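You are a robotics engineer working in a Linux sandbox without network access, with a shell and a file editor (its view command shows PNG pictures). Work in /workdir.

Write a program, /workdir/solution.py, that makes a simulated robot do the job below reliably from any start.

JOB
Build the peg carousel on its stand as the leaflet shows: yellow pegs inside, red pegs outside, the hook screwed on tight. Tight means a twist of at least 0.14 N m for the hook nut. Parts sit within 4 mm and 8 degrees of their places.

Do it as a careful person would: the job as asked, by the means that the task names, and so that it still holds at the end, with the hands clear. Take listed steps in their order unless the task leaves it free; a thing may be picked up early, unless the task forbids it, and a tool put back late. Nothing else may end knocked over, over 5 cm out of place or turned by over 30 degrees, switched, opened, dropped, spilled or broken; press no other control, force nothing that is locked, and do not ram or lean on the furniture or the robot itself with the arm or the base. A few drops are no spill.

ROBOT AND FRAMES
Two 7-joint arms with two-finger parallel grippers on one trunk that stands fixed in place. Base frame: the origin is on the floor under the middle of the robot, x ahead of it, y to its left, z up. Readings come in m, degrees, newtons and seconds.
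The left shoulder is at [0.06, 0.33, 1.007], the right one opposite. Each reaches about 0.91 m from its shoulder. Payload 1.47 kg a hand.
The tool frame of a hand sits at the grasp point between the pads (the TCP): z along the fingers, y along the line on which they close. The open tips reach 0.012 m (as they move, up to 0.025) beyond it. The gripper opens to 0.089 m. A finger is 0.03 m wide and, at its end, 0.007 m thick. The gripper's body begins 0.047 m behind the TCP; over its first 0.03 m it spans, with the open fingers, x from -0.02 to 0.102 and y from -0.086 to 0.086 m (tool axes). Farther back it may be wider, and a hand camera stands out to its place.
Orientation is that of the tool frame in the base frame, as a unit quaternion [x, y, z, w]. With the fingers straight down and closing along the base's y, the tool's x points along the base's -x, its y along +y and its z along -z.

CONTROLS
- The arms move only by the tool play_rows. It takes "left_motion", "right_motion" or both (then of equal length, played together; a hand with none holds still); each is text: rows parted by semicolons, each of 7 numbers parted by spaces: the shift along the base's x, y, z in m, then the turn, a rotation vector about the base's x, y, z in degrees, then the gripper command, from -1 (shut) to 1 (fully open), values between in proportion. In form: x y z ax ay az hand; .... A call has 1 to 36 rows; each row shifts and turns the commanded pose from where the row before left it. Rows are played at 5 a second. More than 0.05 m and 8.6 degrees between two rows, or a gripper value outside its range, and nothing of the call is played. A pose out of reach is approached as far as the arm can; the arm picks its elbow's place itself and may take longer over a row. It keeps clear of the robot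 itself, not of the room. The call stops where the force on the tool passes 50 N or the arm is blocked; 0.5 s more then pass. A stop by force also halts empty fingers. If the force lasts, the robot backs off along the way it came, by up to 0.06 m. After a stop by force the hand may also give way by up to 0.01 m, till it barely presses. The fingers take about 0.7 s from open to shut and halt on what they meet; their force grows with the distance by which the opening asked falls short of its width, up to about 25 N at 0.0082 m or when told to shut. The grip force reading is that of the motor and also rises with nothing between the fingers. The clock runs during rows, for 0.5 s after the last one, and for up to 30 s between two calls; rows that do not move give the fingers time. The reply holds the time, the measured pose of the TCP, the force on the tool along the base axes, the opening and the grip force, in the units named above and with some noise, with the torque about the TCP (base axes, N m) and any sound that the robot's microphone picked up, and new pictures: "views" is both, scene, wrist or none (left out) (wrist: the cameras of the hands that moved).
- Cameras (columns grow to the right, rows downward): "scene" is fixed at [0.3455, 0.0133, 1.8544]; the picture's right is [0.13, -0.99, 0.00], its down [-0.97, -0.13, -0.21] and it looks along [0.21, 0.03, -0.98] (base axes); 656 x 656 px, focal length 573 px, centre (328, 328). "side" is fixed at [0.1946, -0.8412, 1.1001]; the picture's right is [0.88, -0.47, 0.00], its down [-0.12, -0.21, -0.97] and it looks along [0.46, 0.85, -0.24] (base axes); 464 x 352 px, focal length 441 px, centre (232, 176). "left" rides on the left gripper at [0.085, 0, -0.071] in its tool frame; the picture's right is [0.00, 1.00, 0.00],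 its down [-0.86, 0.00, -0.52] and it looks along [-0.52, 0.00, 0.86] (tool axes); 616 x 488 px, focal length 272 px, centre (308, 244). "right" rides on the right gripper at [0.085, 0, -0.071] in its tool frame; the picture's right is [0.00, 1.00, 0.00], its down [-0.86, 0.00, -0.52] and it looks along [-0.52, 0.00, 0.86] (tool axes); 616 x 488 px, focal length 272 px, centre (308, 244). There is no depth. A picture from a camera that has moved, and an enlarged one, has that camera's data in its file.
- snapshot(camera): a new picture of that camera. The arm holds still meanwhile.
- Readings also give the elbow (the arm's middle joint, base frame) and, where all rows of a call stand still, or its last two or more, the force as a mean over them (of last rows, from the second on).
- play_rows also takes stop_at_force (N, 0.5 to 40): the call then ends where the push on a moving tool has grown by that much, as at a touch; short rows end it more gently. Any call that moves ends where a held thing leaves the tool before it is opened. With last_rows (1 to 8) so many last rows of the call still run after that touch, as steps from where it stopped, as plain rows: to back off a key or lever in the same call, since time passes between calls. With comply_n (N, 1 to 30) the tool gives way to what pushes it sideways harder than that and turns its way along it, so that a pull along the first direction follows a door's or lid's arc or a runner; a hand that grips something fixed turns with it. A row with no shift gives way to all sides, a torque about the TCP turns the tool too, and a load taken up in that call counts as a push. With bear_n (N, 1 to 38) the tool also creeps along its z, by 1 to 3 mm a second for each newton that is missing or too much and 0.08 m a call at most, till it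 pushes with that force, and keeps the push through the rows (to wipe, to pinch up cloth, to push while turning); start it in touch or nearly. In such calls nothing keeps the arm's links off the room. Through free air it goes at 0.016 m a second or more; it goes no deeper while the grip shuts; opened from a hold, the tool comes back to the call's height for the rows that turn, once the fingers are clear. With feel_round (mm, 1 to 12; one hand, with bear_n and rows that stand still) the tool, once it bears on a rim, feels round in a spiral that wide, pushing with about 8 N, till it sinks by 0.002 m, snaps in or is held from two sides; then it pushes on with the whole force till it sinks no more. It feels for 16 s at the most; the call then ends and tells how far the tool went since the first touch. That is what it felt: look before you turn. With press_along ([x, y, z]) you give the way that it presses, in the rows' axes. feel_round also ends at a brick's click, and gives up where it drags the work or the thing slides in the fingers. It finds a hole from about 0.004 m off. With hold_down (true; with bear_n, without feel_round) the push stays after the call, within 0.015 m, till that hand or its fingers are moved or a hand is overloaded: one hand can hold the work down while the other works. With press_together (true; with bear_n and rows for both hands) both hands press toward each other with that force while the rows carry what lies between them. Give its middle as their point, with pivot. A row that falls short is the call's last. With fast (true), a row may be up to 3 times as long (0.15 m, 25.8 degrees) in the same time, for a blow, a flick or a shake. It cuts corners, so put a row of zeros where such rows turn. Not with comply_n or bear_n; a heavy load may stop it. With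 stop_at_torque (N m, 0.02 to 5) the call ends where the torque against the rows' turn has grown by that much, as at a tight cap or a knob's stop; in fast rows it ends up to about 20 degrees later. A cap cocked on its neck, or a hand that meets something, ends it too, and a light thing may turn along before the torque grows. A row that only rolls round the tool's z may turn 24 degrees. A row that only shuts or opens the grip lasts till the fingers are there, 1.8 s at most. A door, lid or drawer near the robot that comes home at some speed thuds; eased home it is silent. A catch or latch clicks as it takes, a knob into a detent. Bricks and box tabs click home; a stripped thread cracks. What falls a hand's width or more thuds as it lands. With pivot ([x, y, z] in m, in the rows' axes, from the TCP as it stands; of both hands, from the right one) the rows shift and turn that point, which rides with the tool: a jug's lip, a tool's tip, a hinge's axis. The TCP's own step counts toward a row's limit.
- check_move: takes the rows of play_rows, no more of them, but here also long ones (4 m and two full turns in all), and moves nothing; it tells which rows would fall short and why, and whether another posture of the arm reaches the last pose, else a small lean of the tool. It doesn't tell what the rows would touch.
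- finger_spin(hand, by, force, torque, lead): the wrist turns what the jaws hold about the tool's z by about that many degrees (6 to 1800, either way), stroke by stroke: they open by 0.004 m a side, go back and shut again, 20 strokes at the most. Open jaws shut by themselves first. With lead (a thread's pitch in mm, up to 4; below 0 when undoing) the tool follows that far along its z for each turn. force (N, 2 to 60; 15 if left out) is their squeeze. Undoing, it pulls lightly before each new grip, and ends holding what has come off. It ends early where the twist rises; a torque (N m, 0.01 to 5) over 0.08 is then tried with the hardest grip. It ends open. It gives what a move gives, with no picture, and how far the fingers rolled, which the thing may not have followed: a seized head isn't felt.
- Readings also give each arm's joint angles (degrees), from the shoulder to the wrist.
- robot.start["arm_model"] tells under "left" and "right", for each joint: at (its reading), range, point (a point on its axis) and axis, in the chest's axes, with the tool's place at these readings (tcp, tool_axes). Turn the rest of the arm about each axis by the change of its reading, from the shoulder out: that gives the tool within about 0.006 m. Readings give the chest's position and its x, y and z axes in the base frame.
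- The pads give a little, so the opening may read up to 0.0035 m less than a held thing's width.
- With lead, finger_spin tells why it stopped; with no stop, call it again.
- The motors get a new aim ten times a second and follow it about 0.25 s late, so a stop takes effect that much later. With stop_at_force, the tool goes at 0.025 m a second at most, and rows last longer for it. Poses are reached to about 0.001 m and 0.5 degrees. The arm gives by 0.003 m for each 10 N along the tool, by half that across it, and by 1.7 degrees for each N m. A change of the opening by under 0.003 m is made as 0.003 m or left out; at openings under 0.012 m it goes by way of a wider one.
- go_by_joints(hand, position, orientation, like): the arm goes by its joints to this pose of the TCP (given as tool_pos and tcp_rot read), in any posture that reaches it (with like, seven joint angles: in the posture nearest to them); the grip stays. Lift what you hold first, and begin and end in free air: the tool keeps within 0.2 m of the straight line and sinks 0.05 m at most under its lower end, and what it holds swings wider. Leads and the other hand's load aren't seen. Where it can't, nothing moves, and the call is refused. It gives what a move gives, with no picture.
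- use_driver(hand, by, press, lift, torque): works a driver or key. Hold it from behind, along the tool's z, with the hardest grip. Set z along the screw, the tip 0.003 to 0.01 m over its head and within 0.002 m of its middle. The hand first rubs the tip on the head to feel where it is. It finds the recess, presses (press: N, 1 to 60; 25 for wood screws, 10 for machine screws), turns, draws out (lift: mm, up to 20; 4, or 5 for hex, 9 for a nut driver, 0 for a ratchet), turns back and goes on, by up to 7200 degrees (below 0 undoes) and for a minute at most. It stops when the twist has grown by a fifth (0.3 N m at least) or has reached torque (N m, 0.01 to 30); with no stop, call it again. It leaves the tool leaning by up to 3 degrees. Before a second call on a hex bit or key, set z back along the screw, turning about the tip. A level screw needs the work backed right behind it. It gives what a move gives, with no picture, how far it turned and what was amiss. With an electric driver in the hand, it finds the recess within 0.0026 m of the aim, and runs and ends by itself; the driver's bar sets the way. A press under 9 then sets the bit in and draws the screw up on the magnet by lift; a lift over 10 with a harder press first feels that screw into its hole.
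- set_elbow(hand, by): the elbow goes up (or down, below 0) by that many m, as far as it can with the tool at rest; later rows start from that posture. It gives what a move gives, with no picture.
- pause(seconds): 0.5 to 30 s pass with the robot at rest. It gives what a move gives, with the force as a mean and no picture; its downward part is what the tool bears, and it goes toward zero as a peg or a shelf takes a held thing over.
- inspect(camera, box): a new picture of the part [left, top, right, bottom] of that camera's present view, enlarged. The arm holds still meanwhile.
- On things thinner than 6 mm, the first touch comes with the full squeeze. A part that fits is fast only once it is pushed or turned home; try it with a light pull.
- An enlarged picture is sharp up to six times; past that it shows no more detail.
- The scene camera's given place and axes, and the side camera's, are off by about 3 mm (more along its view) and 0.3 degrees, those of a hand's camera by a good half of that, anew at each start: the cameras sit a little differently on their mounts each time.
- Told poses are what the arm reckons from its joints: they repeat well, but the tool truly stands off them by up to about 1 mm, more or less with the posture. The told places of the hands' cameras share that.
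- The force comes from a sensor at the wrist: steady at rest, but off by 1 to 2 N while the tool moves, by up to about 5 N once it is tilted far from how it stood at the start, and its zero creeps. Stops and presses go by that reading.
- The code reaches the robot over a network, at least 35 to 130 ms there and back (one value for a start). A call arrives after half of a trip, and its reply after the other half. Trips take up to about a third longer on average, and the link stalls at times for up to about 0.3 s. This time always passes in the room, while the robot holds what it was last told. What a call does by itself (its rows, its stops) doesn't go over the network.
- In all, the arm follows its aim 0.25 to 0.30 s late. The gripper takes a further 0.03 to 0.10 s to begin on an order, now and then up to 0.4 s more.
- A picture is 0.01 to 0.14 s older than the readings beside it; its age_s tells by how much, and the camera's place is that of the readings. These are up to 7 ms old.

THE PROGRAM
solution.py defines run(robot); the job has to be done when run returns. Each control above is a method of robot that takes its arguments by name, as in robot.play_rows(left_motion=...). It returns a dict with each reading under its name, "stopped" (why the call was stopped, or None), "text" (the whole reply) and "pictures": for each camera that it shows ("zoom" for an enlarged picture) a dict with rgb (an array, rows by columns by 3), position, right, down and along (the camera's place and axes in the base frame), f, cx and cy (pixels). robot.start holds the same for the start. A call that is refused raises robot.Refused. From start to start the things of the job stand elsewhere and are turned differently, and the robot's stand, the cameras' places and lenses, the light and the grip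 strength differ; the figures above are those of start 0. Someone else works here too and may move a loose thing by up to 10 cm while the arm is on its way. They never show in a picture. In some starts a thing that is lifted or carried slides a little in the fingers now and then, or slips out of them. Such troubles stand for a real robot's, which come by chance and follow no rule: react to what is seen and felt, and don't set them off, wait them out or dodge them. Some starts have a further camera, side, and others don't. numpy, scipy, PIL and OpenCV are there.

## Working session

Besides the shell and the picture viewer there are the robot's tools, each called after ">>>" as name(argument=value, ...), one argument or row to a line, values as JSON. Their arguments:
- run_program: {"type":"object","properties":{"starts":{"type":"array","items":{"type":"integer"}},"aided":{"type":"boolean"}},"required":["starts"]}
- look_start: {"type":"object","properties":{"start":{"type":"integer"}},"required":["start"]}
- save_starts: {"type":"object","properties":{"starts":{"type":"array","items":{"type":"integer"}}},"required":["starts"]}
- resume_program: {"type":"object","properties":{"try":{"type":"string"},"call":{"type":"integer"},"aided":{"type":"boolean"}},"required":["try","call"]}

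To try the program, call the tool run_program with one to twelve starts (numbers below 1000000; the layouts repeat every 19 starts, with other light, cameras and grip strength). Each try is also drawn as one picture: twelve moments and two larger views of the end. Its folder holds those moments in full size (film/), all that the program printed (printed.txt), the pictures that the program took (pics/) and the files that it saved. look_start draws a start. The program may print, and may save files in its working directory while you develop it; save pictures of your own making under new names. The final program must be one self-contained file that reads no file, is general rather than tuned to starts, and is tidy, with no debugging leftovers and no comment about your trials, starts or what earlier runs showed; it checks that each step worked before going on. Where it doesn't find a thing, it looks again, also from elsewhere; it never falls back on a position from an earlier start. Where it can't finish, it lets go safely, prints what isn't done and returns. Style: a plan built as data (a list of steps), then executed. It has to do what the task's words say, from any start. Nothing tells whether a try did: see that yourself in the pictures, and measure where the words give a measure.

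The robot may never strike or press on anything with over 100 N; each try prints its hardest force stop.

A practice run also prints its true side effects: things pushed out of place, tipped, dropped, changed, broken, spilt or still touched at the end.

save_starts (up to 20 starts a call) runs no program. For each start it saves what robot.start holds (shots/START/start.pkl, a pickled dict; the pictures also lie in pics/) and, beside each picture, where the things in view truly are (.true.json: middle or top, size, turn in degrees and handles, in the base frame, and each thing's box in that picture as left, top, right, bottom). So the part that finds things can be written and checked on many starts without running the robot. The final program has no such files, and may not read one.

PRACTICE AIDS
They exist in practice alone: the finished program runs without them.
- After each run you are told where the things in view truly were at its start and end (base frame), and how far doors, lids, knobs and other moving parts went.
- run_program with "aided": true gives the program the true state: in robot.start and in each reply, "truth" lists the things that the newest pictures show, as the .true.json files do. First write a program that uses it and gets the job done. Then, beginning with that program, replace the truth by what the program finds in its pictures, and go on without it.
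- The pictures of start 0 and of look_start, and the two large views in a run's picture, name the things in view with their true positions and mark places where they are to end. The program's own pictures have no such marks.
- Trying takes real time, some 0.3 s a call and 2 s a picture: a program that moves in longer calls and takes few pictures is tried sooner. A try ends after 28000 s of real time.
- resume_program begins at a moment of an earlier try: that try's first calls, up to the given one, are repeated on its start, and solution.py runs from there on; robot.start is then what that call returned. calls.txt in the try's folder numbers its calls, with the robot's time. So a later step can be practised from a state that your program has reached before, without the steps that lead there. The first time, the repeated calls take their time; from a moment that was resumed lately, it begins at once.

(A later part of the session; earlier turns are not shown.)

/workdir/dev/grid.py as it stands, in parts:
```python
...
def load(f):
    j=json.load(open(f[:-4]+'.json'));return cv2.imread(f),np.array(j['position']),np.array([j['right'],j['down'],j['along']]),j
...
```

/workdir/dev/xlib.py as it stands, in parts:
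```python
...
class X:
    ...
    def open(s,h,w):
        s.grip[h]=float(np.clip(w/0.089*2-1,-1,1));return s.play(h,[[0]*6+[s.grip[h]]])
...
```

```bash
cd /workdir && sed -n 245,440p src/80_job.py; cat dev/build.sh; cat dev/hook.py; cat dev/d2.sh
```

```text
            moved = self.look_at_load(hand, views)
            goal = self.sight_host(hand, host, views) @ seat.offset @ twin
            if self.clutter().spacing(hand.shape, raised(goal, seat.kind.slack) @ inverse(hand.grip), MM) < -MM:
                raise Setback(f"the {part.kind.name} has turned too far in the fingers")
            hand.home_in(raised(goal, height) @ inverse(hand.grip))
            if moved < 5 * MM:
                return goal
        raise Setback(f"the {part.kind.name} does not stay put in the fingers")

    def lower(self, hand, goal, down_to, step, force=3.5):
        """Lowers the held part toward a pose until it touches and stays in touch; returns the height that is left."""
        free = hand.reading("contact_force")
        for _ in range(3):
            height = (hand.load.pose - goal)[2, 3]
            steps = np.linspace(height, down_to, 2 + int(abs(height - down_to) / step))[1:]
            stopped = hand.play([raised(goal, z) @ inverse(hand.grip) for z in steps], stop_at_force=force)
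            if not stopped or np.linalg.norm(hand.reading("contact_force") - free) > 1.2:
                break
        return (hand.load.pose - goal)[2, 3]

    def insert(self, hand, seat, goal):
        """Lowers an arm into its slot and tells whether it entered; if not, takes it up again."""
        start = hand.tool
        if 4 * MM < self.lower(hand, goal, -0.5 * MM, 2 * MM) < seat.kind.entry - 2.5 * MM:
            self.lower(hand, goal, -0.5 * MM, 2 * MM, force=7)
        with suppress(Setback):
            self.measure_load(hand, hand.camera.look(hand.load.corners))
        beside, proud, _ = seat.misfit(hand.load.pose, goal)
        log("   inserted: beside %.1f proud %.1f" % (beside * 1e3, proud * 1e3))
        if proud > 7 * MM or beside > 4 * MM:
            hand.move(raised(start, 0.005), step=0.012)
            return False
        hand.load.pose = raised(goal, proud)
        return True

    def hang(self, hand, seat, goal):
        """Lowers a peg into its hole as far as it goes freely and tells whether it entered; if not, takes it up again.

        The light carousel would tip under a peg that misses rather than stop it, so it is watched on the way.
        """
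        start, mouth, before = hand.tool, goal[:3, 3], self.glance(hand)
        lever = np.linalg.norm(mouth - self.hub.part.pose[:3, 3]) - 0.02
        for upper, lower in itertools.pairwise((seat.kind.entry, seat.kind.entry - DIP, seat.kind.slack + 2 * MM)):
            left, after = self.lower(hand, goal, lower, 2 * MM), self.glance(hand)
            tipped = self.tipped(mouth, np.degrees((upper - left) / lever))
            if left > lower + 0.6 * DIP or self.moved_share(before, after, tipped) > 0.3:
                hand.move(start, step=0.012)
                return False
            before = after
        hand.load.pose = raised(goal, left)
        return True

    def arm_end(self, number):
        """What is uppermost at the outer end of an arm, and the point where it can be held down."""
        arm, hole = self.arm_seats[number % 6], self.groups["the outer holes"][number % 6]
        return (hole.part, carry(hole.pose, hole.kind.crown)) if hole.part else (arm.part, carry(arm.pose, (0.093, 0, 0.012)))

    def press(self, push, *targets):
        """Presses a part at a point with the shut fingertips, with this push and clearly more than the drag of its fit.

        With a second target, the other hand holds that down meanwhile, so that the carousel cannot tip.
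        Returns the hand that has pressed.
        """
        parts, points = zip(*targets)
        tools = pressing_poses(self.hands, points, self.clutter(*parts))
        if not tools:
            raise Setback(f"the fingers cannot get at the {parts[0].kind.name} to press it")
        presser = next(iter(tools))

        def poses(z):
            return {hand: raised(tool, z if hand is presser else max(z - PRESS_HOVER / 2, min(z / 2, 0))) for hand, tool in tools.items()}

        def travel(start, end, **options):
            path = [poses(z) for z in np.linspace(start, end, 2 + int(abs(end - start) / (3 * MM)))[1:]]
            motions = {f"{hand.name}_motion": ";".join(hand.rows([step[hand] for step in path])) for hand in tools}
            return self.rig.call("play_rows", **motions, **options)["stopped"]

        hovers = sorted(poses(PRESS_HOVER).items(), key=lambda item: np.linalg.norm((item[0].tool - item[1])[:3, 3]))
        self.retire(hovers[0][0].other)
        for hand, hover in hovers:
            self.go(hand, hover, 0.0)
        zero, forces = presser.reading("contact_force")[2], []
        for start, end in itertools.pairwise((PRESS_HOVER, *np.arange(-1, -18, -2) * MM)):
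            stopped = travel(start, end, stop_at_force=20)
            forces.append(presser.reading("contact_force")[2] - zero)
            if stopped or forces[-1] > max(push, forces[0] + 2):
                break
        log("   press", end * 1e3, [((h.tool - T)[2, 3] * 1e3).round(1).item() for h, T in tools.items()], np.round(forces, 1))
        travel(end, PRESS_HOVER)
        return presser

    def settle(self, hand, seat):
        """Presses a part in its seat, harder each time, until it is seen to be home; an arm may be so without."""
        proud = self.check(hand, seat)
        for push in PUSHES:
            if proud > HOME or seat.kind is not ARMS and push == PUSHES[0]:
                counter = [] if seat.kind is ARMS else [self.arm_end(self.arm_seats.index(seat.host) + 3)]
                proud = self.check(self.press(push, (seat.part, carry(seat.pose, seat.kind.crown)), *counter), seat)
        if proud > HOME + MM:
            raise Setback(f"a {seat.kind.name} does not go home")
        seat.part.pose, seat.home = pose(turn(heading(seat.part.pose[:, 0])), seat.pose[:3, 3]), True

    def level(self):
        """Looks how the carousel sits on its stand and, while it is tipped, presses its high side down.

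        The play of the arms in their slots can pass for a slight tilt, so two views have to agree.
        """
        if not all(seat.part for seat in self.arm_seats):
            return
        views = []
        for azimuth, hand in itertools.product((150, 110, 180), self.hands):
            hub = self.hub.part.pose
            views += hand.camera.look(self.spokes) if self.watch(hand, hub[:3, 3], azimuth, 45, 0.3) else []
            found = self.sight_carousel(views)
            if found is not None and lean(found[:3, 2]) < LEVEL:
                return self.follow(self.hub.part, found)
            if found is not None and len(views) > 1:
                self.follow(self.hub.part, pose(found[:3, :3], hub[:3, 3]))
                highest = np.argmax([(found @ slot)[2, 3] for slot in SLOTS])
                self.press(PUSHES[0], self.arm_end(highest), self.arm_end(highest + 3))
                views = []
        raise Setback("the carousel does not sit level on its stand")

    def start_thread(self, hand, seat, goal):
        """Turns the hook onto the stud and tries it with a light pull; tells whether it holds."""
        start = hand.tool
        touch = raised(goal, self.lower(hand, goal, seat.kind.entry - 6 * MM, 1.2 * MM))
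        angles = np.arange(0, ROLL - hand.chain.roll(hand.reading("joint angles")), 7.5)
        path = [touch @ pose(turn(-angle)) @ inverse(hand.grip) for angle in angles]
        hand.play(path[:np.append(hand.reaches(path, 0), False).argmin()], bear_n=3, stop_at_torque=0.15)
        if self.comes_along(hand):
            return True
        hand.move(raised(hand.tool, (start - hand.tool)[2, 3]))
        self.go(hand, start)
        return False

    def comes_along(self, hand):
        """Whether the carousel rises with the hook when that is lifted a little; if so, it is set back."""
        low, before = hand.tool, self.glance(hand)
        for _ in range(4):
            if (hand.tool - low)[2, 3] < 3 * MM:
                hand.play([raised(hand.tool, d * MM) for d in (1, 2, 3)])
        if self.moved_share(before, self.glance(hand), raised(self.hub.part.pose, (hand.tool - low)[2, 3])) < 0.3:
            return False
        self.lower(hand, low @ hand.grip, -MM, 1.2 * MM)
        return True

    def tighten(self):
        """Screws the hook down by its ring, half a turn at a time, until it takes the full twist."""
        seat = self.groups["the stud"][0]
        if seat.home:
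            return
        hook, nominal = seat.part, next(grip for grip in HOOKS.grips if seating_cost(HOOKS, grip) == 0)
        above = pose(facing(0), hook.pose[:3, 3] + UP * inverse(nominal.pose)[2, 3])
        hand = min(self.hands, key=lambda hand: hand.chain.solve(above[None], 0)[1][0])
        base = hand.chain.roll(hand.chain.solve(above[None], 0)[0][0])

        def at(roll):
            return pose(facing(base - roll), hook.pose[:3, 3] + UP * inverse(nominal.pose)[2, 3])

        def ring_roll(least):
            return (base - heading(hook.pose[:, 0]) - least) % 180 + least

        self.retire(hand.other)
        self.go(hand, hand.drawn_in(raised(at(ring_roll(-ROLL)), 0.03)), RING_PLAY * MM)
        self.check(hand, seat)
        hook.pose = pose(turn(heading(hook.pose[:, 0])), hook.pose[:3, 3])
        roll = ring_roll(-ROLL - 10)
        self.go(hand, hand.drawn_in(raised(at(roll), 0.03)), RING_PLAY * MM)
        hand.move(at(roll), step=0.012, stop_at_force=8)
        for _ in range(20):
            zero = hand.reading("torque")[2]
            hand.play([], 0.0)
            if not 5 * MM < hand.reading("opening") < 11 * MM:
                hand.release(RING_PLAY)
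                hand.withdraw(UP)
                raise Setback("the fingers have missed the hook's ring")
            tight = self.stroke(hand, at, roll, zero)
            turned = (base - heading(hand.tool[:, 0]) - roll + 20) % 360 - 20
            log("   stroke", round(roll), round(turned), hand.reading("contact_force"), hand.reading("torque"))
            hook.pose = raised(hook.pose, -PITCH * turned / 360) @ pose(turn(-turned))
            hand.release(RING_PLAY)
            if tight:
                break
            roll += turned - 180
            hand.play([at(angle) for angle in np.linspace(roll + 180, roll, 10)] + [at(roll)])
        hand.withdraw(UP)
        if self.check(hand, seat) > 4 * MM or not tight:
            raise Setback("the hook does not come down tight")
        seat.home = True

    def stroke(self, hand, at, roll, zero):
        """Turns the gripped hook from this roll of the wrist as far as it goes; tells whether it came tight."""
        first, last = roll, STROKE_END

        def threaded(angle):
#!/bin/bash
# build.sh [experiment files...]  -> solution.py with the dev hook;  RESUME="run n" to start from a checkpoint
cd /workdir && rm -f dev/resume.json
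[ -n "$RESUME" ] && python -c "import json;d,n='$RESUME'.split();json.dump([d,int(n)],open('dev/resume.json','w'))"
cat src/*.py "$@" dev/hook.py > solution.py && python -c "import ast;ast.parse(open('solution.py').read())"


# ======== dev only
import pickle as _pk, time as _tm, sys as _sys, os as _os, json as _js, traceback as _tb
np.set_printoptions(precision=4,suppress=True,linewidth=170)
_LOG=None
def log(*a):
    global _LOG
    if _LOG is None: _LOG=open('diag.txt','w')
    print('[%d %.0f]'%(REC.n,REC.t),*a,file=_LOG,flush=True)
class _Rec:
    def __init__(s,r,start,n):
        s.r=r;s.start=start;s.Refused=r.Refused;s.f=open('log.pk','wb');s.n=n;s.t=0;s.t0=_tm.time();s.w('start',{},start)
    def w(s,name,k,rep):
        rep={a:b for a,b in rep.items() if a!='truth'};s.t=rep.get('t',s.t)
        if name!='start' and 'pictures' in rep: rep['pictures']={c:dict(p,rgb=cv2.imencode('.jpg',p['rgb'],[1,97,cv2.IMWRITE_JPEG_SAMPLING_FACTOR,cv2.IMWRITE_JPEG_SAMPLING_FACTOR_444])[1]) for c,p in rep['pictures'].items()}
        _pk.dump((s.n,name,k,rep,_tm.time()-s.t0),s.f);s.f.flush();s.n+=1
    def __getattr__(s,name):
        def f(**k):
            try: rep=getattr(s.r,name)(**k)
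            except s.Refused as e: log('REFUSED',name,e);raise
            s.w(name,k,rep)
            if rep.get('stopped'): log('   stop:',str(rep['stopped'])[:150])
            snd=[l for l in rep.get('text','').split('\n') if 'sound' in l.lower() or 'heard' in l.lower()]
            if snd: log('   sound:',snd)
            return rep
        return f
def ypr(T): return np.round(Rotation.from_matrix(T[:3,:3]).as_euler('ZYX',degrees=True),1)
def tw(A,B): return (np.r_[(inverse(A)@B)[:3,3]*1e3,np.degrees(Rotation.from_matrix(A[:3,:3].T@B[:3,:3]).as_rotvec())]).round(1)
def show(h): return '%s %s ax%s f%d p%d op%d lean%.0f c%.1f%s'%(h.hand.name[0],np.round(h.grip.family[0]).astype(int).tolist(),np.argmax(np.abs(h.grip.family[1])),h.grip.family[2],h.grip.family[3],h.opening-h.grip.width,lean(-(h.station.pose@inverse(h.grip.pose))[:3,2]),h.cost,' far%d'%(h.far*1e3)*(h.far>HOVER)+' slide%s'%(h.slide[:2]*1e3).round()*bool(h.slide.any()))
def _cams(j): return [j.rig.scene]+[h.camera for h in j.hands]
def _pt(p): return p and (p.kind.name,p.pose,p.score)
def save(j,tag):
    if not j.hub.part: return
    _os.makedirs('ck',exist_ok=True)
    _pk.dump(dict(hubpart=j.hub.part.pose,hub=j.bench.hub,mat=j.bench.mat,mounts=[(c.mount.offset,c.mount.grey) for c in _cams(j)],loose=[_pt(p) for p in j.loose],seats=[_pt(s.part) for s in j.seats],home=[s.home for s in j.seats],
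        hands=[(h.asked,_pt(h.load),h.grip) for h in j.hands],missed=j.missed,tag=tag,extra={k:v for k,v in vars(j).items() if isinstance(v,(int,float,bool))}),open('ck/%d.pk'%(REC.n-1),'wb'));log('CK',REC.n-1,tag)
def restore(j,c):
    K={k.name:k for k in KINDS};P=lambda t:t and Part(K[t[0]],*t[1:])
    j.bench=Bench(c['hub'],c['mat']);j.hub.part=Part(HUBS,c.get('hubpart',c['hub']@pose(turn(-4))));j.loose=[P(t) for t in c['loose']];j.missed[:]=c['missed'];vars(j).update(c['extra'])
    for s,t,h in zip(j.seats,c['seats'],c.get('home') or map(bool,c['seats'])): s.part,s.home=P(t),h
    for cam,(o,g) in zip(_cams(j),c['mounts']): cam.mount.offset,cam.mount.grey=o,g
    for h,(a,p,g) in zip(j.hands,c['hands']): h.asked,h.load,h.grip=a,P(p),g
def _wrap(cls,name,before=None,after=None):
    f=getattr(cls,name,None)
    if f is None: return
    def g(s,*a,**k):
        x=before(s,*a) if before else None
        try: r=f(s,*a,**k)
        except Setback as e:
            if not hasattr(e,'seen'): e.seen=1;log('SETBACK in',name,':',e)
            raise
        if after: after(s,x,r,*a)
        return r
    setattr(cls,name,g)
_fit=fit;_FITS=[];_NF=[0]
def fit(*a,**k):
    f=_fit(*a,**k);_FITS[:]=_FITS[-3:]+[(a[0],f,a[4] if len(a)>4 else k.get('others',()))];return f
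def shot(tag,n=1):
    _os.makedirs('fits',exist_ok=True);items=_FITS[-n:]
    for v in dict.fromkeys(s.view for _,f,_ in items for s in f.sightings):
        im=v.rgb[...,::-1].astype('u1').copy()
        for shape,f,others in items:
            for s in f.sightings:
                if s.view is v:
                    w,nn,o=visible_edges(shape,s.pose,v,others,1)
                    for p,k in zip(v.project(w)[0],o): cv2.circle(im,tuple(((p-.5)*16).astype(int)),12,(0,255,0) if k else (255,0,255),-1,cv2.LINE_AA,4)
        cv2.putText(im,'%d %s '%(REC.n-1,tag)+' '.join('%.2f'%f.score for _,f,_ in items),(5,18),0,.6,(255,255,255),2)
        _NF[0]+=1;cv2.imwrite('fits/%04d_%s_%d.jpg'%(REC.n-1,tag,_NF[0]),im);break
def _refit(s,x,r,part,views,*a):
    if len(views)<3: log('   refit',part.kind.name,'%.2f'%part.score,_FITS[-1][1].expected,tw(x,_FITS[-1][1].pose));shot('refit')
def _instrument():
    _wrap(Job,'find_bench',None,lambda s,x,r:(log('bench',s.bench.hub[:3,3],ypr(s.bench.hub),(s.bench.mat-s.bench.hub)[:3,3]),save(s,'bench')))
    _wrap(Job,'survey',None,lambda s,x,r,*a:(log('survey',*[k.name+str(sorted(round(p.score*100) for p in s.loose if p.kind is k)) for k in KINDS]),save(s,'survey')))
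    _wrap(Job,'look_around',lambda s,p:log('   look around',p.round(3)))
    _wrap(Job,'plan',lambda s,*a:_tm.time(),lambda s,x,r,*a:log('plan',r and (r.pick.station.target.kind.name,r.pick.station.pose[:3,3].round(3),ypr(r.pick.station.pose).round(),show(r.pick),'->',round(heading((r.place.station.pose-s.bench.hub)[:3,3])),show(r.place),[round(q.cost,1) for q in r.passes]),'%.1fs'%(_tm.time()-x)))
    _wrap(Job,'park',lambda s,p,*a:log('park',p.kind.name,p.pose[:3,3].round(3)),lambda s,x,r,*a:save(s,'parked %s'%r))
    _wrap(Job,'refit',lambda s,p,*a:p.pose,_refit)
    _wrap(Job,'close_in',None,lambda s,x,r,h,*a:log('   seized %.1f'%(h.reading('opening')*1e3),h.reading('contact_force'),h.reading('grasp_force')))
    _wrap(Job,'pick');_wrap(Job,'recognise');_wrap(Job,'go');_wrap(Job,'set_down')
    _wrap(Job,'hand_over',lambda s,*a:log('  pass'),lambda s,x,r,*a:save(s,'passed'))
    _wrap(Job,'measure_load',lambda s,h,*a:h.grip,lambda s,x,r,h,*a:(log('   in hand %.2f'%h.load.score,(twist_between(x,h.grip)*[1e3,1e3,1e3,57,57,57]).round(1)),shot('hand')))
    _wrap(Job,'line_up',lambda s,h,seat,twin,*a:seat.pose@twin,lambda s,x,r,h,*a:(log('   lined up %.2f'%_FITS[-1][1].score,tw(x,r),'left',tw(r,h.load.pose)),shot('line',2)))
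    _wrap(Job,'lower',lambda s,h,*a:h.reading('contact_force'),lambda s,x,r,h,*a:log('   lowered, left %.1f'%(r*1e3),(h.reading('contact_force')-x).round(1),h.reading('torque')))
    _wrap(Job,'set_in',None,lambda s,x,r,*a:save(s,'set in'))
    _wrap(Job,'put_away',lambda s,*a:log('put away'));_wrap(Job,'free',lambda s,*a:log('free'));_wrap(Job,'fill');_wrap(Job,'settle',None,lambda s,x,r,*a:AIDED and log('   TRUE',truth(s)));_wrap(Job,'hang',None,lambda s,x,r,*a:AIDED and log('   TRUE',r,truth(s)))
    for n in ('tighten','level','look_over'): _wrap(Job,n,lambda s,*a,n=n:log(n),lambda s,x,r,*a,n=n:save(s,n))
def truth(j):
    t=j.rig.call('snapshot',camera='scene').get('truth') or []
    if sum('arm' in x['name'] and x['centre'][2]>.8 for x in t)<3: return None
    hub=j.bench.hub[:3,3];P=np.array([x['centre'] for x in t if 'arm' in x['name'] and x['centre'][2]>.785])
    c=np.linalg.lstsq(np.c_[P[:,:2]-hub[:2],np.ones(len(P))],P[:,2],rcond=None)[0]
    out=[]
    for x in t:
        if 'peg' in x['name'] and x['centre'][2]>.79:
            p=np.array(x['centre']);out.append(round(float(p[2]+.0195-.016-np.r_[p[:2]-hub[:2],1]@c)*1e3,1))
    return 'tilt %.1f z %.1f n%d'%(np.degrees(np.hypot(*c[:2])),(c[2]-.815)*1e3,len(P)),'gap',out
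_run=run;_NAMES={f:n for c in (Site,Job) for n,f in vars(c).items() if callable(f)}
def run(robot):
    global REC,AIDED
    AIDED='truth' in robot.start
    _instrument();PLAN[:]=[(a,getattr(Job,_NAMES[f]),*b) for a,f,*b in PLAN];start,n=robot.start,0
    if _os.path.exists('/workdir/dev/resume.json'):
        d,n=_js.load(open('/workdir/dev/resume.json'));first=_pk.load(open('/workdir/runs/%s/log.pk'%d,'rb'))[3]
        start={**first,**{k:v for k,v in robot.start.items() if k!='pictures'}};c=_pk.load(open('/workdir/runs/%s/ck/%d.pk'%(d,n),'rb'));init=Job.__init__
        def again(s,r): init(s,r);restore(s,c)
        Job.__init__=again
    REC=_Rec(robot,start,n)
    try: _run(REC)
    except Exception: log(_tb.format_exc());raise
    finally: print('real %.0f s, cpu %.0f s, calls %d'%(_tm.time()-REC.t0,_tm.process_time(),REC.n))
#!/bin/bash
# d2.sh run from to  (call numbers): full log between
awk -v a=$2 -v b=$3 '{n=substr($1,2)+0} n>=a&&n<=b' /workdir/runs/$1/diag.txt | grep -v '\] CK \|\]  *far ' | sed 's/np.float64//g; s/np.int64//g; s/array//g; s/stopped in row/row/; s/the force on the tool changed by as much as was asked.*/force/; s/  */ /g; s/^\[\([0-9]*\) [0-9]*\]/\1/' | cut -c1-${4:-170}
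```

View /workdir/runs/055_start175/film.png

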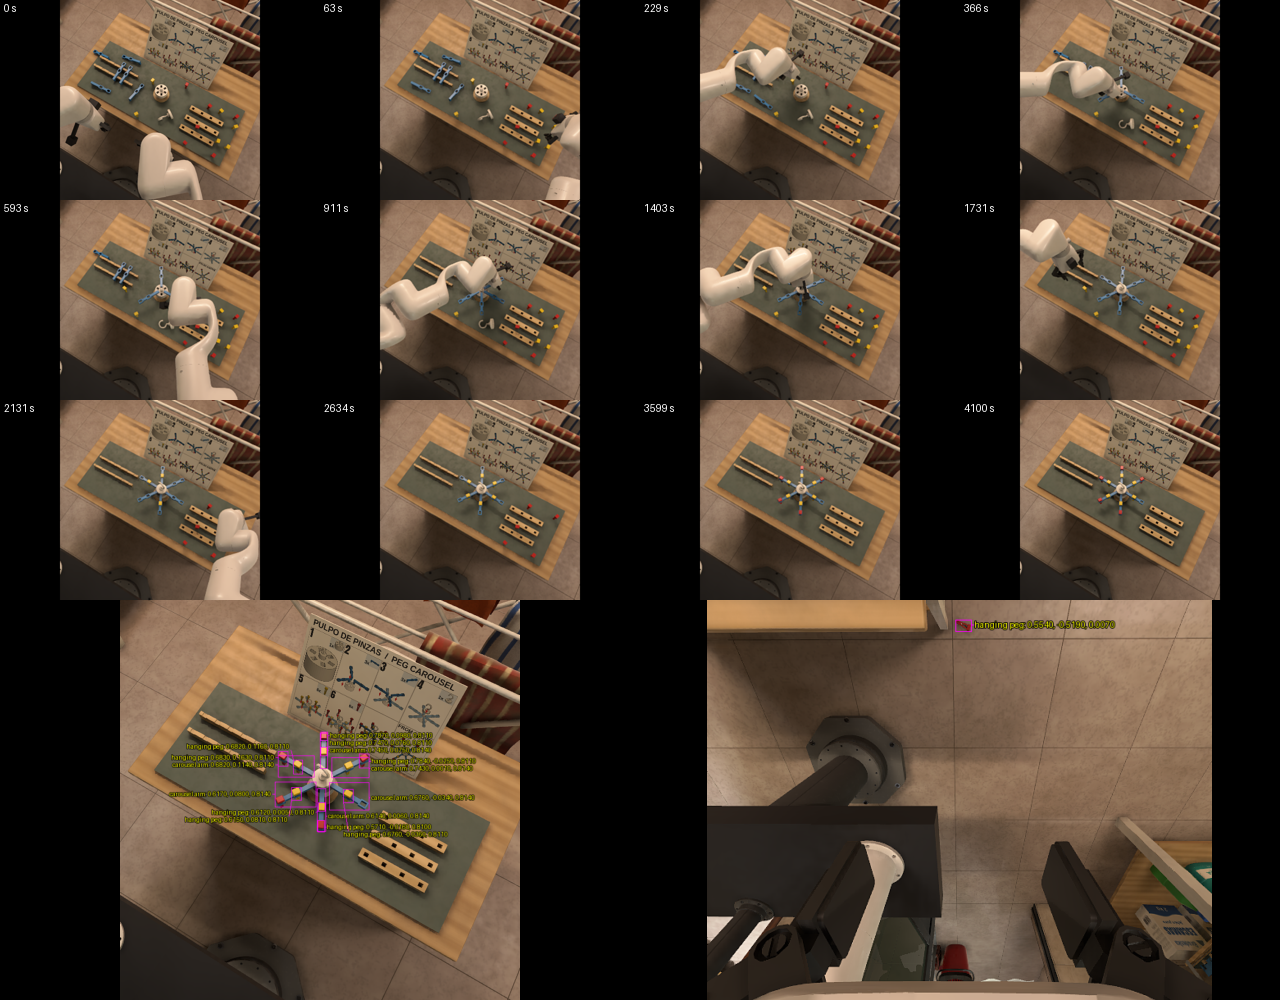

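```bash
cd /workdir && cat src/64_survey.py; ls runs/055_start175/film; ls runs/055_start175/pics | wc -l; ls runs/055_start177/pics | wc -l
```

```text
# ---------------------------------------------------------------- finding the loose parts

CELL = 2 * MM
SPACE = np.array([(-0.225, -0.525, -0.008), (0.33, 0.525, 0.125)])
TRIAL_TURNS = np.array([turn(yaw) @ R for yaw in (0, 30, 60) for R in Rotation.create_group("O").as_matrix()])


class Chart:
    """One view's masks for one kind: pixels of its colour, those not yet explained, and those that are background."""

    def __init__(self, view, kind, bench):
        def mask(*names):
            return cv2.dilate(np.any([view.colour(name) > 127 for name in names], axis=0).astype(np.uint8), disc)

        size = 2 * int(1.0 * MM * view.f / (view.eye[2] - bench.mat[2, 3])) + 1
        disc = cv2.getStructuringElement(cv2.MORPH_ELLIPSE, (size, size))
        self.view, self.coloured = view, mask(kind.colour)
        self.fresh = self.coloured.copy()
        if kind.colour == "white":
            pixels = np.indices(view.size[::-1] // 4)[::-1].transpose(1, 2, 0) * 4 + 2.0
            table = bench.over_table(view.at_height(pixels, bench.mat[2, 3] - MAT_THICK)).astype(np.uint8)
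            self.coloured = cv2.morphologyEx(self.coloured, cv2.MORPH_OPEN, np.ones((size + 2, size + 2)))
            self.fresh = self.coloured & cv2.resize(table, self.coloured.shape[::-1], interpolation=cv2.INTER_NEAREST)
            self.background = cv2.erode((view.colour("bench") > 127).astype(np.uint8), disc) & ~mask("white")
        else:
            self.background = 1 - mask("blue", "yellow", "red", "glare")

    def tells(self, mask, points, known):
        """Which points this view shows, sharply enough, on the pixels of the mask."""
        pixels, depth = self.view.project(points)
        column, row = np.clip(pixels, 0, self.view.size - 1).astype(int).T
        hit = (mask[row, column] > 0) & (depth < 2 * MM * self.view.f)
        hit[hit] = self.view.shows(points[hit], known)
        return hit


def carve(charts, bench, known):
    """The points over the table that two views have in the colour and none shows as background."""
    origin = bench.mat @ pose(None, SPACE[0])
    nx, ny, nz = ((SPACE[1] - SPACE[0]) / CELL).astype(int)
    votes = np.zeros((nz, nx, ny), np.uint8)
    for chart in charts:
        view = chart.view
        lens = np.array([[view.f, 0, view.centre[0] - 0.5], [0, view.f, view.centre[1] - 0.5], [0, 0, 1]])
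        x, y, z, at = (lens @ (inverse(view.pose) @ origin)[:3]).T
        for level in range(nz if chart.fresh.any() else 0):
            warp = np.column_stack([y * CELL, x * CELL, at + z * CELL * level])
            votes[level] += cv2.warpPerspective(chart.coloured, warp, (ny, nx), flags=cv2.INTER_NEAREST | cv2.WARP_INVERSE_MAP)
    cells, solid = np.flatnonzero(votes >= 2).astype(np.int32), []
    for batch in np.array_split(cells, 1 + len(cells) // 100000):
        points = carry(origin, np.column_stack(np.unravel_index(batch, votes.shape))[:, [1, 2, 0]] * CELL)
        points = points[(points[:, 2] > bench.ground(points)) & ~bench.by_leaflet(points)]
        for chart in charts:
            points = points[~chart.tells(chart.background, points, known)]
        solid.append(outside(points, known, 0))
    return np.vstack(solid)


def unexplained(points, charts, known):
    """The points that two views show on coloured pixels which no known thing accounts for."""
    return points[sum(chart.tells(chart.fresh, points, known).astype(int) for chart in charts) >= 2]


def outside(points, bodies, by):
    """The points that are farther than this from all the bodies."""
    for shape, T in bodies:
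        local = within(T, points)
        near = np.linalg.norm(local - shape.middle, axis=1) < shape.radius + by
        near[near] = shape.distance(local[near]) < by
        points = points[~near]
    return points


def lumps(points, least):
    """The connected groups of at least so many points, the largest first."""
    if len(points) < least:
        return []
    cells = tuple(((points - points.min(0)) / (2 * CELL)).astype(int).T)
    filled = np.zeros(np.max(cells, axis=1) + 1, bool)
    filled[cells] = True
    labels = ndimage.label(filled, np.ones((3, 3, 3)))[0][cells]
    sizes = np.bincount(labels)
    return [points[labels == label] for label in np.argsort(-sizes) if sizes[label] >= least]


def distances(points, low, high):
    """How far each cell of a box is from the points."""
    empty = np.ones(((high - low) / CELL).astype(int) + 2, bool)
    empty[tuple(np.round((points[((points > low) & (points < high)).all(1)] - low) / CELL).astype(int).T)] = False
    return ndimage.distance_transform_edt(empty, CELL)


def guesses(kind, lump, solid, bench, count):
    """Distinct poses at which the kind's shape lies best within the carved solid, and near a lump of it."""
    shape = kind.shape
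    low, high = lump.min(0) - shape.radius, lump.max(0) + shape.radius
    away = distances(solid, low, high) + 0.3 * np.minimum(distances(lump, low, high), 0.008) * (kind is HOOKS)
    away = ndimage.gaussian_filter(away, 0.6)
    chart = np.stack([away, *np.gradient(away, CELL)], -1).astype(np.float32)
    model = thinned(shape.cloud, shape.radius / 7)
    centre = model.mean(0)
    seeds = [lump[np.linalg.norm(lump - lump.mean(0), axis=1).argmin()]]
    while len(seeds) < 12:
        distance = cKDTree(seeds).query(lump)[0]
        if distance.max() < 0.6 * shape.radius:
            break
        seeds.append(lump[distance.argmax()])
    R, at = np.tile(TRIAL_TURNS, (len(seeds), 1, 1)), np.repeat(seeds, len(TRIAL_TURNS), axis=0)
    damping = len(model) * 0.02 * np.diag([1, 1, 1] + [0.2 * shape.radius ** 2] * 3)
    for step in range(24):
        arms = (model - centre) @ R.transpose(0, 2, 1)
        index = ((arms + (at - low)[:, None]) / CELL + 0.5).astype(int).transpose(2, 0, 1)
        values = chart.reshape(-1, 4)[np.ravel_multi_index(index, away.shape, mode="clip")]
        cost = np.minimum(values[..., 0], 4 * MM).mean(1)
        slope = np.concatenate([values[..., 1:], np.cross(arms, values[..., 1:])], -1)
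        weighted = (slope / np.hypot(1, values[..., :1] / (4 * MM))).transpose(0, 2, 1)
        move = -np.linalg.solve(weighted @ slope + damping, weighted @ values[..., :1])[..., 0]
        R, at = Rotation.from_rotvec(move[:, 3:]).as_matrix() @ R, at + move[:, :3]
        if step in (7, 15, 23):
            best = np.argsort(cost)[:max(100, len(cost) // 2)]
            R, at, cost = R[best], at[best], cost[best]
    probes = shape.middle + np.diag(np.ptp(shape.corners, axis=0)) / 2
    cost[cKDTree(lump).query(at)[0] > 0.25 * shape.radius] = np.inf
    chosen, twins = [], HALF_TURNS[:1 + (shape is PEG)]
    for T in (pose(r, a - r @ centre) for r, a, c in zip(R, at, cost) if c < min(cost.min() + 0.8 * MM, 2.8 * MM)):
        corners = carry(T, shape.corners)
        alike = (abs(carry(T @ twin, probes) - carry(other, probes)).max() < 4 * MM for other in chosen for twin in twins)
        if len(chosen) < count and (corners[:, 2] > bench.ground(corners) - 6 * MM).all() and not any(alike):
            chosen.append(T)
    return chosen


def best_fit(kind, poses, views, known):
    """The best fit of the kind's shape from several first guesses, then from the best one's lookalikes and resting pose."""
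    fine, merit = [], -np.inf
    for _ in range(5):
        rough = [fit(kind.shape, kind.colour, T, views, known, (4, 3, 2, 1, 0), stride=3) for T in poses]
        rough.sort(key=lambda f: -f.merit)
        fresh = [fit(kind.shape, kind.colour, f.pose, views, known, (2, 1, 0, 0)) for f in rough[:2]]
        fine = sorted(fine + fresh, key=lambda f: -f.merit)
        if not fine or fine[0].merit < merit + 0.01 * fine[0].expected or not 0.25 < fine[0].score < (1 if kind is ARMS else 0.85):
            break
        merit = fine[0].merit
        best, resting = fine[0].pose, kind.shape.at_rest(fine[0].pose[:3, :3])
        poses = [best @ other for other in kind.lookalikes] + [pose(resting, carry(best, kind.shape.middle) - resting @ kind.shape.middle)]
    return fine[0] if fine else None


def overlap(part, bodies):
    """Whether a good share of the part would lie inside the bodies."""
    points = carry(part.pose, part.kind.shape.cloud)
    return len(outside(points, bodies, 0.5 * MM)) < 0.7 * len(points)


def find_parts(kind, views, bench, known):
    """The parts of a kind that the views show besides the known bodies, the surest first."""
    charts, known, found = [Chart(view, kind, bench) for view in views], list(known), []
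    for chart, body in itertools.product(charts, known):
        if body[0] not in (RACKS, MAT):
            chart.view.paint(chart.fresh, body, 0, 2 * MM)
    solid = carve(charts, bench, known)
    waiting = [solid]
    while waiting:
        lump, *others = lumps(unexplained(waiting.pop(), charts, known), 100) or [None]
        waiting += others[::-1]
        best = lump is not None and best_fit(kind, guesses(kind, lump, solid, bench, 8), views, known)
        part = best and Part(kind, best.pose, best.score)
        if part and part.score > 0.35 and not overlap(part, known):
            found.append(part)
            known.append(part.body)
            for chart in charts:
                chart.view.paint(chart.fresh, part.body, 0, 2 * MM)
            solid, rest = outside(solid, [part.body], 1 * MM), outside(lump, [part.body], 2 * MM)
            waiting += [rest] if len(rest) < len(lump) - 50 else []
    return sorted(found, key=lambda part: -part.score)
00_0s.png
01_63s.png
02_229s.png
03_366s.png
04_593s.png
05_911s.png
06_1403s.png
07_1731s.png
08_2131s.png
09_2634s.png
10_3599s.png
11_4100s.png
3554
452
```

```bash
cd /workdir && sed -n 1,260p runs/055_start175/calls.txt | awk '{if($4==p){c++}else{if(p)printf "%s x%d | ", first, c; first=$1" "$2" "$4; c=1}; p=$4}'; echo; ls runs/055_start175/pics | grep png | sed -n 1,140p | tr '\n' ' '; cat runs/055_start175/pics/060_zoom.json; cat dev/t41.py
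```

```text
1 3.0 go_by_joints x2 | 3 6.0 inspect x2 | 5 10.9 play_rows x1 | 6 11.0 inspect x2 | 8 15.1 play_rows x1 | 9 15.2 inspect x2 | 11 19.5 play_rows x1 | 12 23.4 go_by_joints x1 | 13 27.7 play_rows x1 | 14 27.7 inspect x2 | 16 32.1 play_rows x1 | 17 32.1 inspect x2 | 19 37.4 play_rows x1 | 20 41.0 go_by_joints x1 | 21 41.1 inspect x8 | 29 45.6 play_rows x1 | 30 45.6 inspect x4 | 34 49.5 play_rows x1 | 35 49.5 inspect x4 | 39 54.6 play_rows x1 | 40 54.7 inspect x4 | 44 59.0 play_rows x2 | 46 63.1 inspect x4 | 50 66.9 play_rows x1 | 51 67.0 inspect x4 | 55 72.2 play_rows x1 | 56 72.3 inspect x4 | 60 106.5 play_rows x1 | 61 107.8 go_by_joints x1 | 62 112.3 play_rows x1 | 63 112.3 inspect x4 | 67 114.5 play_rows x1 | 68 114.6 inspect x4 | 72 122.4 play_rows x1 | 73 122.5 inspect x4 | 77 133.3 play_rows x1 | 78 133.4 inspect x4 | 82 137.6 play_rows x1 | 83 137.7 inspect x4 | 87 142.5 play_rows x1 | 88 142.5 inspect x4 | 92 146.8 play_rows x1 | 93 148.3 go_by_joints x1 | 94 152.3 play_rows x1 | 95 152.4 inspect x4 | 99 156.6 play_rows x1 | 100 156.6 inspect x4 | 104 161.4 play_rows x1 | 105 161.5 inspect x4 | 109 192.0 play_rows x1 | 110 195.5 go_by_joints x1 | 111 199.2 play_rows x1 | 112 199.2 inspect x1 | 113 200.7 play_rows x5 | 118 209.6 inspect x1 | 119 210.9 play_rows x6 | 125 219.9 inspect x1 | 126 228.9 play_rows x1 | 127 229.0 inspect x1 | 128 230.5 play_rows x5 | 133 239.6 inspect x1 | 134 240.8 play_rows x5 | 139 248.5 inspect x1 | 140 256.8 play_rows x1 | 141 258.2 go_by_joints x1 | 142 263.0 play_rows x1 | 143 263.0 inspect x1 | 144 264.5 play_rows x5 | 149 273.8 inspect x1 | 150 275.0 play_rows x5 | 155 283.0 inspect x1 | 156 289.5 play_rows x1 | 157 291.1 go_by_joints x1 | 158 294.8 play_rows x1 | 159 294.9 inspect x1 | 160 296.4 play_rows x5 | 165 309.6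 inspect x1 | 166 310.9 play_rows x3 | 169 315.2 inspect x1 | 170 316.5 play_rows x2 | 172 318.6 inspect x1 | 173 328.1 play_rows x1 | 174 328.1 inspect x1 | 175 329.6 play_rows x5 | 180 337.9 inspect x1 | 181 339.1 play_rows x3 | 184 343.4 inspect x1 | 185 344.7 play_rows x2 | 187 346.7 inspect x1 | 188 353.7 play_rows x1 | 189 353.7 inspect x1 | 190 355.3 play_rows x5 | 195 364.4 inspect x1 | 196 365.7 play_rows x3 | 199 370.2 inspect x1 | 200 371.2 play_rows x2 | 202 373.3 inspect x1 | 203 377.4 play_rows x1 | 204 379.0 go_by_joints x1 | 205 379.0 inspect x8 | 213 384.3 play_rows x1 | 214 384.3 inspect x4 | 218 389.0 play_rows x1 | 219 389.0 inspect x4 | 223 393.1 play_rows x1 | 224 393.1 inspect x4 | 228 399.6 play_rows x1 | 229 399.6 inspect x4 | 233 403.9 play_rows x1 | 234 403.9 inspect x4 | 238 408.3 play_rows x1 | 239 408.4 inspect x4 | 243 426.2 play_rows x1 | 244 430.1 go_by_joints x1 | 245 434.6 play_rows x1 | 246 434.6 inspect x4 | 250 438.8 play_rows x1 | 251 438.9 inspect x4 | 255 443.3 play_rows x1 | 256 443.4 inspect x4 | 
000_left.png 000_right.png 000_scene.png 000_side.png 004_zoom.png 005_zoom.png 008_zoom.png 009_zoom.png 011_zoom.png 012_zoom.png 018_zoom.png 019_zoom.png 021_zoom.png 022_zoom.png 026_zoom.png 027_zoom.png 028_zoom.png 029_zoom.png 030_zoom.png 031_zoom.png 032_zoom.png 033_zoom.png 036_zoom.png 037_zoom.png 038_zoom.png 039_zoom.png 041_zoom.png 042_zoom.png 043_zoom.png 044_zoom.png 047_zoom.png 048_zoom.png 049_zoom.png 050_zoom.png 054_zoom.png 055_zoom.png 056_zoom.png 057_zoom.png 059_zoom.png 060_zoom.png 061_zoom.png 062_zoom.png 065_zoom.png 066_zoom.png 067_zoom.png 068_zoom.png 074_zoom.png 075_zoom.png 076_zoom.png 077_zoom.png 079_zoom.png 080_zoom.png 081_zoom.png 082_zoom.png 085_zoom.png 086_zoom.png 087_zoom.png 088_zoom.png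 091_zoom.png 092_zoom.png 093_zoom.png 094_zoom.png 096_zoom.png 097_zoom.png 098_zoom.png 099_zoom.png 1000_zoom.png 1001_zoom.png 1002_zoom.png 1004_zoom.png 1005_zoom.png 1006_zoom.png 1007_zoom.png 1009_zoom.png 1016_zoom.png 1018_zoom.png 1026_zoom.png 1028_zoom.png 102_zoom.png 1031_zoom.png 1039_zoom.png 103_zoom.png 1042_zoom.png 1047_zoom.png 104_zoom.png 105_zoom.png 1105_zoom.png 1107_zoom.png 110_zoom.png 1110_zoom.png 1111_zoom.png 1112_zoom.png 1113_zoom.png 1114_zoom.png 1115_zoom.png 1116_zoom.png 1117_zoom.png 1119_zoom.png 111_zoom.png 1120_zoom.png 1121_zoom.png 1122_zoom.png 1124_zoom.png 1125_zoom.png 1126_zoom.png 1127_zoom.png 112_zoom.png 1130_zoom.png 1131_zoom.png 1132_zoom.png 1133_zoom.png 1137_zoom.png 1138_zoom.png 1139_zoom.png 113_zoom.png 1140_zoom.png 1142_zoom.png 1143_zoom.png 1144_zoom.png 1145_zoom.png 1147_zoom.png 1148_zoom.png 1149_zoom.png 1150_zoom.png 1154_zoom.png 1155_zoom.png 1156_zoom.png 1157_zoom.png 1159_zoom.png 115_zoom.png 1160_zoom.png 1161_zoom.png 1162_zoom.png 1164_zoom.png 1165_zoom.png 1166_zoom.png 1167_zoom.png 116_zoom.png 1171_zoom.png 1172_zoom.png {"position": [0.5308, -0.1564, 1.0754], "right": [-0.5005, -0.8658, -0.0033], "down": [-0.8198, 0.4752, -0.3195], "along": [0.2781, -0.1572, -0.9476], "f": 563.3, "cx": 616.0, "cy": 64.6, "age_s": 0.08}exec(open('/workdir/dev/common.py').read())
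P=np.array([0.56,-0.275,0.757])
out=[]
for f in sorted(glob.glob('/workdir/runs/053_start16/pics/*_zoom.png'),key=lambda f:int(os.path.basename(f).split('_')[0])):
    j=json.load(open(f[:-4]+'.json'))
    d=P-np.array(j['position']);z=d@np.array(j['along'])
    if z<=0: continue
    u=j['cx']+j['f']*(d@np.array(j['right']))/z;v=j['cy']+j['f']*(d@np.array(j['down']))/z
    im=cv2.imread(f);h,w=im.shape[:2];r=j['f']*0.06/z
    if 0<u<w and 0<v<h: out.append((r,f,u,v))
out=[o for o in out if int(os.path.basename(o[1]).split("_")[0])>440];out.sort(reverse=True);print([(os.path.basename(o[1]),round(o[0])) for o in out])
ims=[]
for r,f,u,v in out[:6]:
    im=cv2.imread(f);M=np.array([[250/r,0,250-u*250/r],[0,250/r,250-v*250/r]]);ims.append(cv2.warpAffine(im,M,(500,500),flags=cv2.INTER_CUBIC));print(f,r)
ims+=[np.zeros((500,500,3),"u1")]*(6-len(ims))
cv2.imwrite('/workdir/dev/m1.png',np.vstack([np.hstack(ims[:3]),np.hstack(ims[3:])]))
```

```bash
cd /workdir && cat > dev/t44.py <<'E'
import sys,glob,os,json,cv2,numpy as np
run=sys.argv[1];want=[int(a) for a in sys.argv[2:]]
calls=[int(l.split()[0]) for l in open(f'/workdir/runs/{run}/calls.txt') if 'inspect' in l]
fs=sorted(glob.glob(f'/workdir/runs/{run}/pics/*_zoom.png'),key=lambda f:int(os.path.basename(f).split('_')[0]))
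print(len(calls),len(fs));m=dict(zip(calls,fs));ims=[]
for n in want:
    im=cv2.resize(cv2.imread(m[n]),(480,380));j=json.load(open(m[n][:-4]+'.json'));print(n,j['position'],j['along'],j['f'])
    cv2.putText(im,str(n),(5,25),0,.9,(255,255,255),2);ims.append(im)
ims+=[np.zeros_like(ims[0])]*(-len(ims)%3)
cv2.imwrite('/workdir/dev/m1.png',np.vstack([np.hstack(ims[i:i+3]) for i in range(0,len(ims),3)]))
E
python dev/t44.py 055_start175 112 118 125 127 133 139 143 149 155
```

```text
1773 1773
112 [0.6822, 0.16, 0.9178] [-0.6662, 0.0673, -0.7428] 524.4
118 [0.5333, 0.1378, 0.8806] [0.075, 0.664, -0.744] 352.2
125 [0.5315, 0.1371, 0.9168] [0.0798, 0.6636, -0.7439] 493.5
127 [0.7727, 0.1033, 0.9851] [-0.2763, 0.0496, -0.9599] 1636.1
133 [0.6114, 0.2782, 0.9496] [-0.0541, -0.2731, -0.9605] 1026.3
139 [0.6115, 0.2783, 0.9844] [-0.0646, -0.2728, -0.96] 1624.1
143 [0.8332, -0.0557, 0.9822] [-0.2802, -0.0241, -0.9597] 1624.1
149 [0.5437, -0.1552, 0.9484] [-0.0195, 0.2732, -0.9617] 981.7
155 [0.5443, -0.1543, 0.9822] [-0.0226, 0.2782, -0.9603] 1616.2
```

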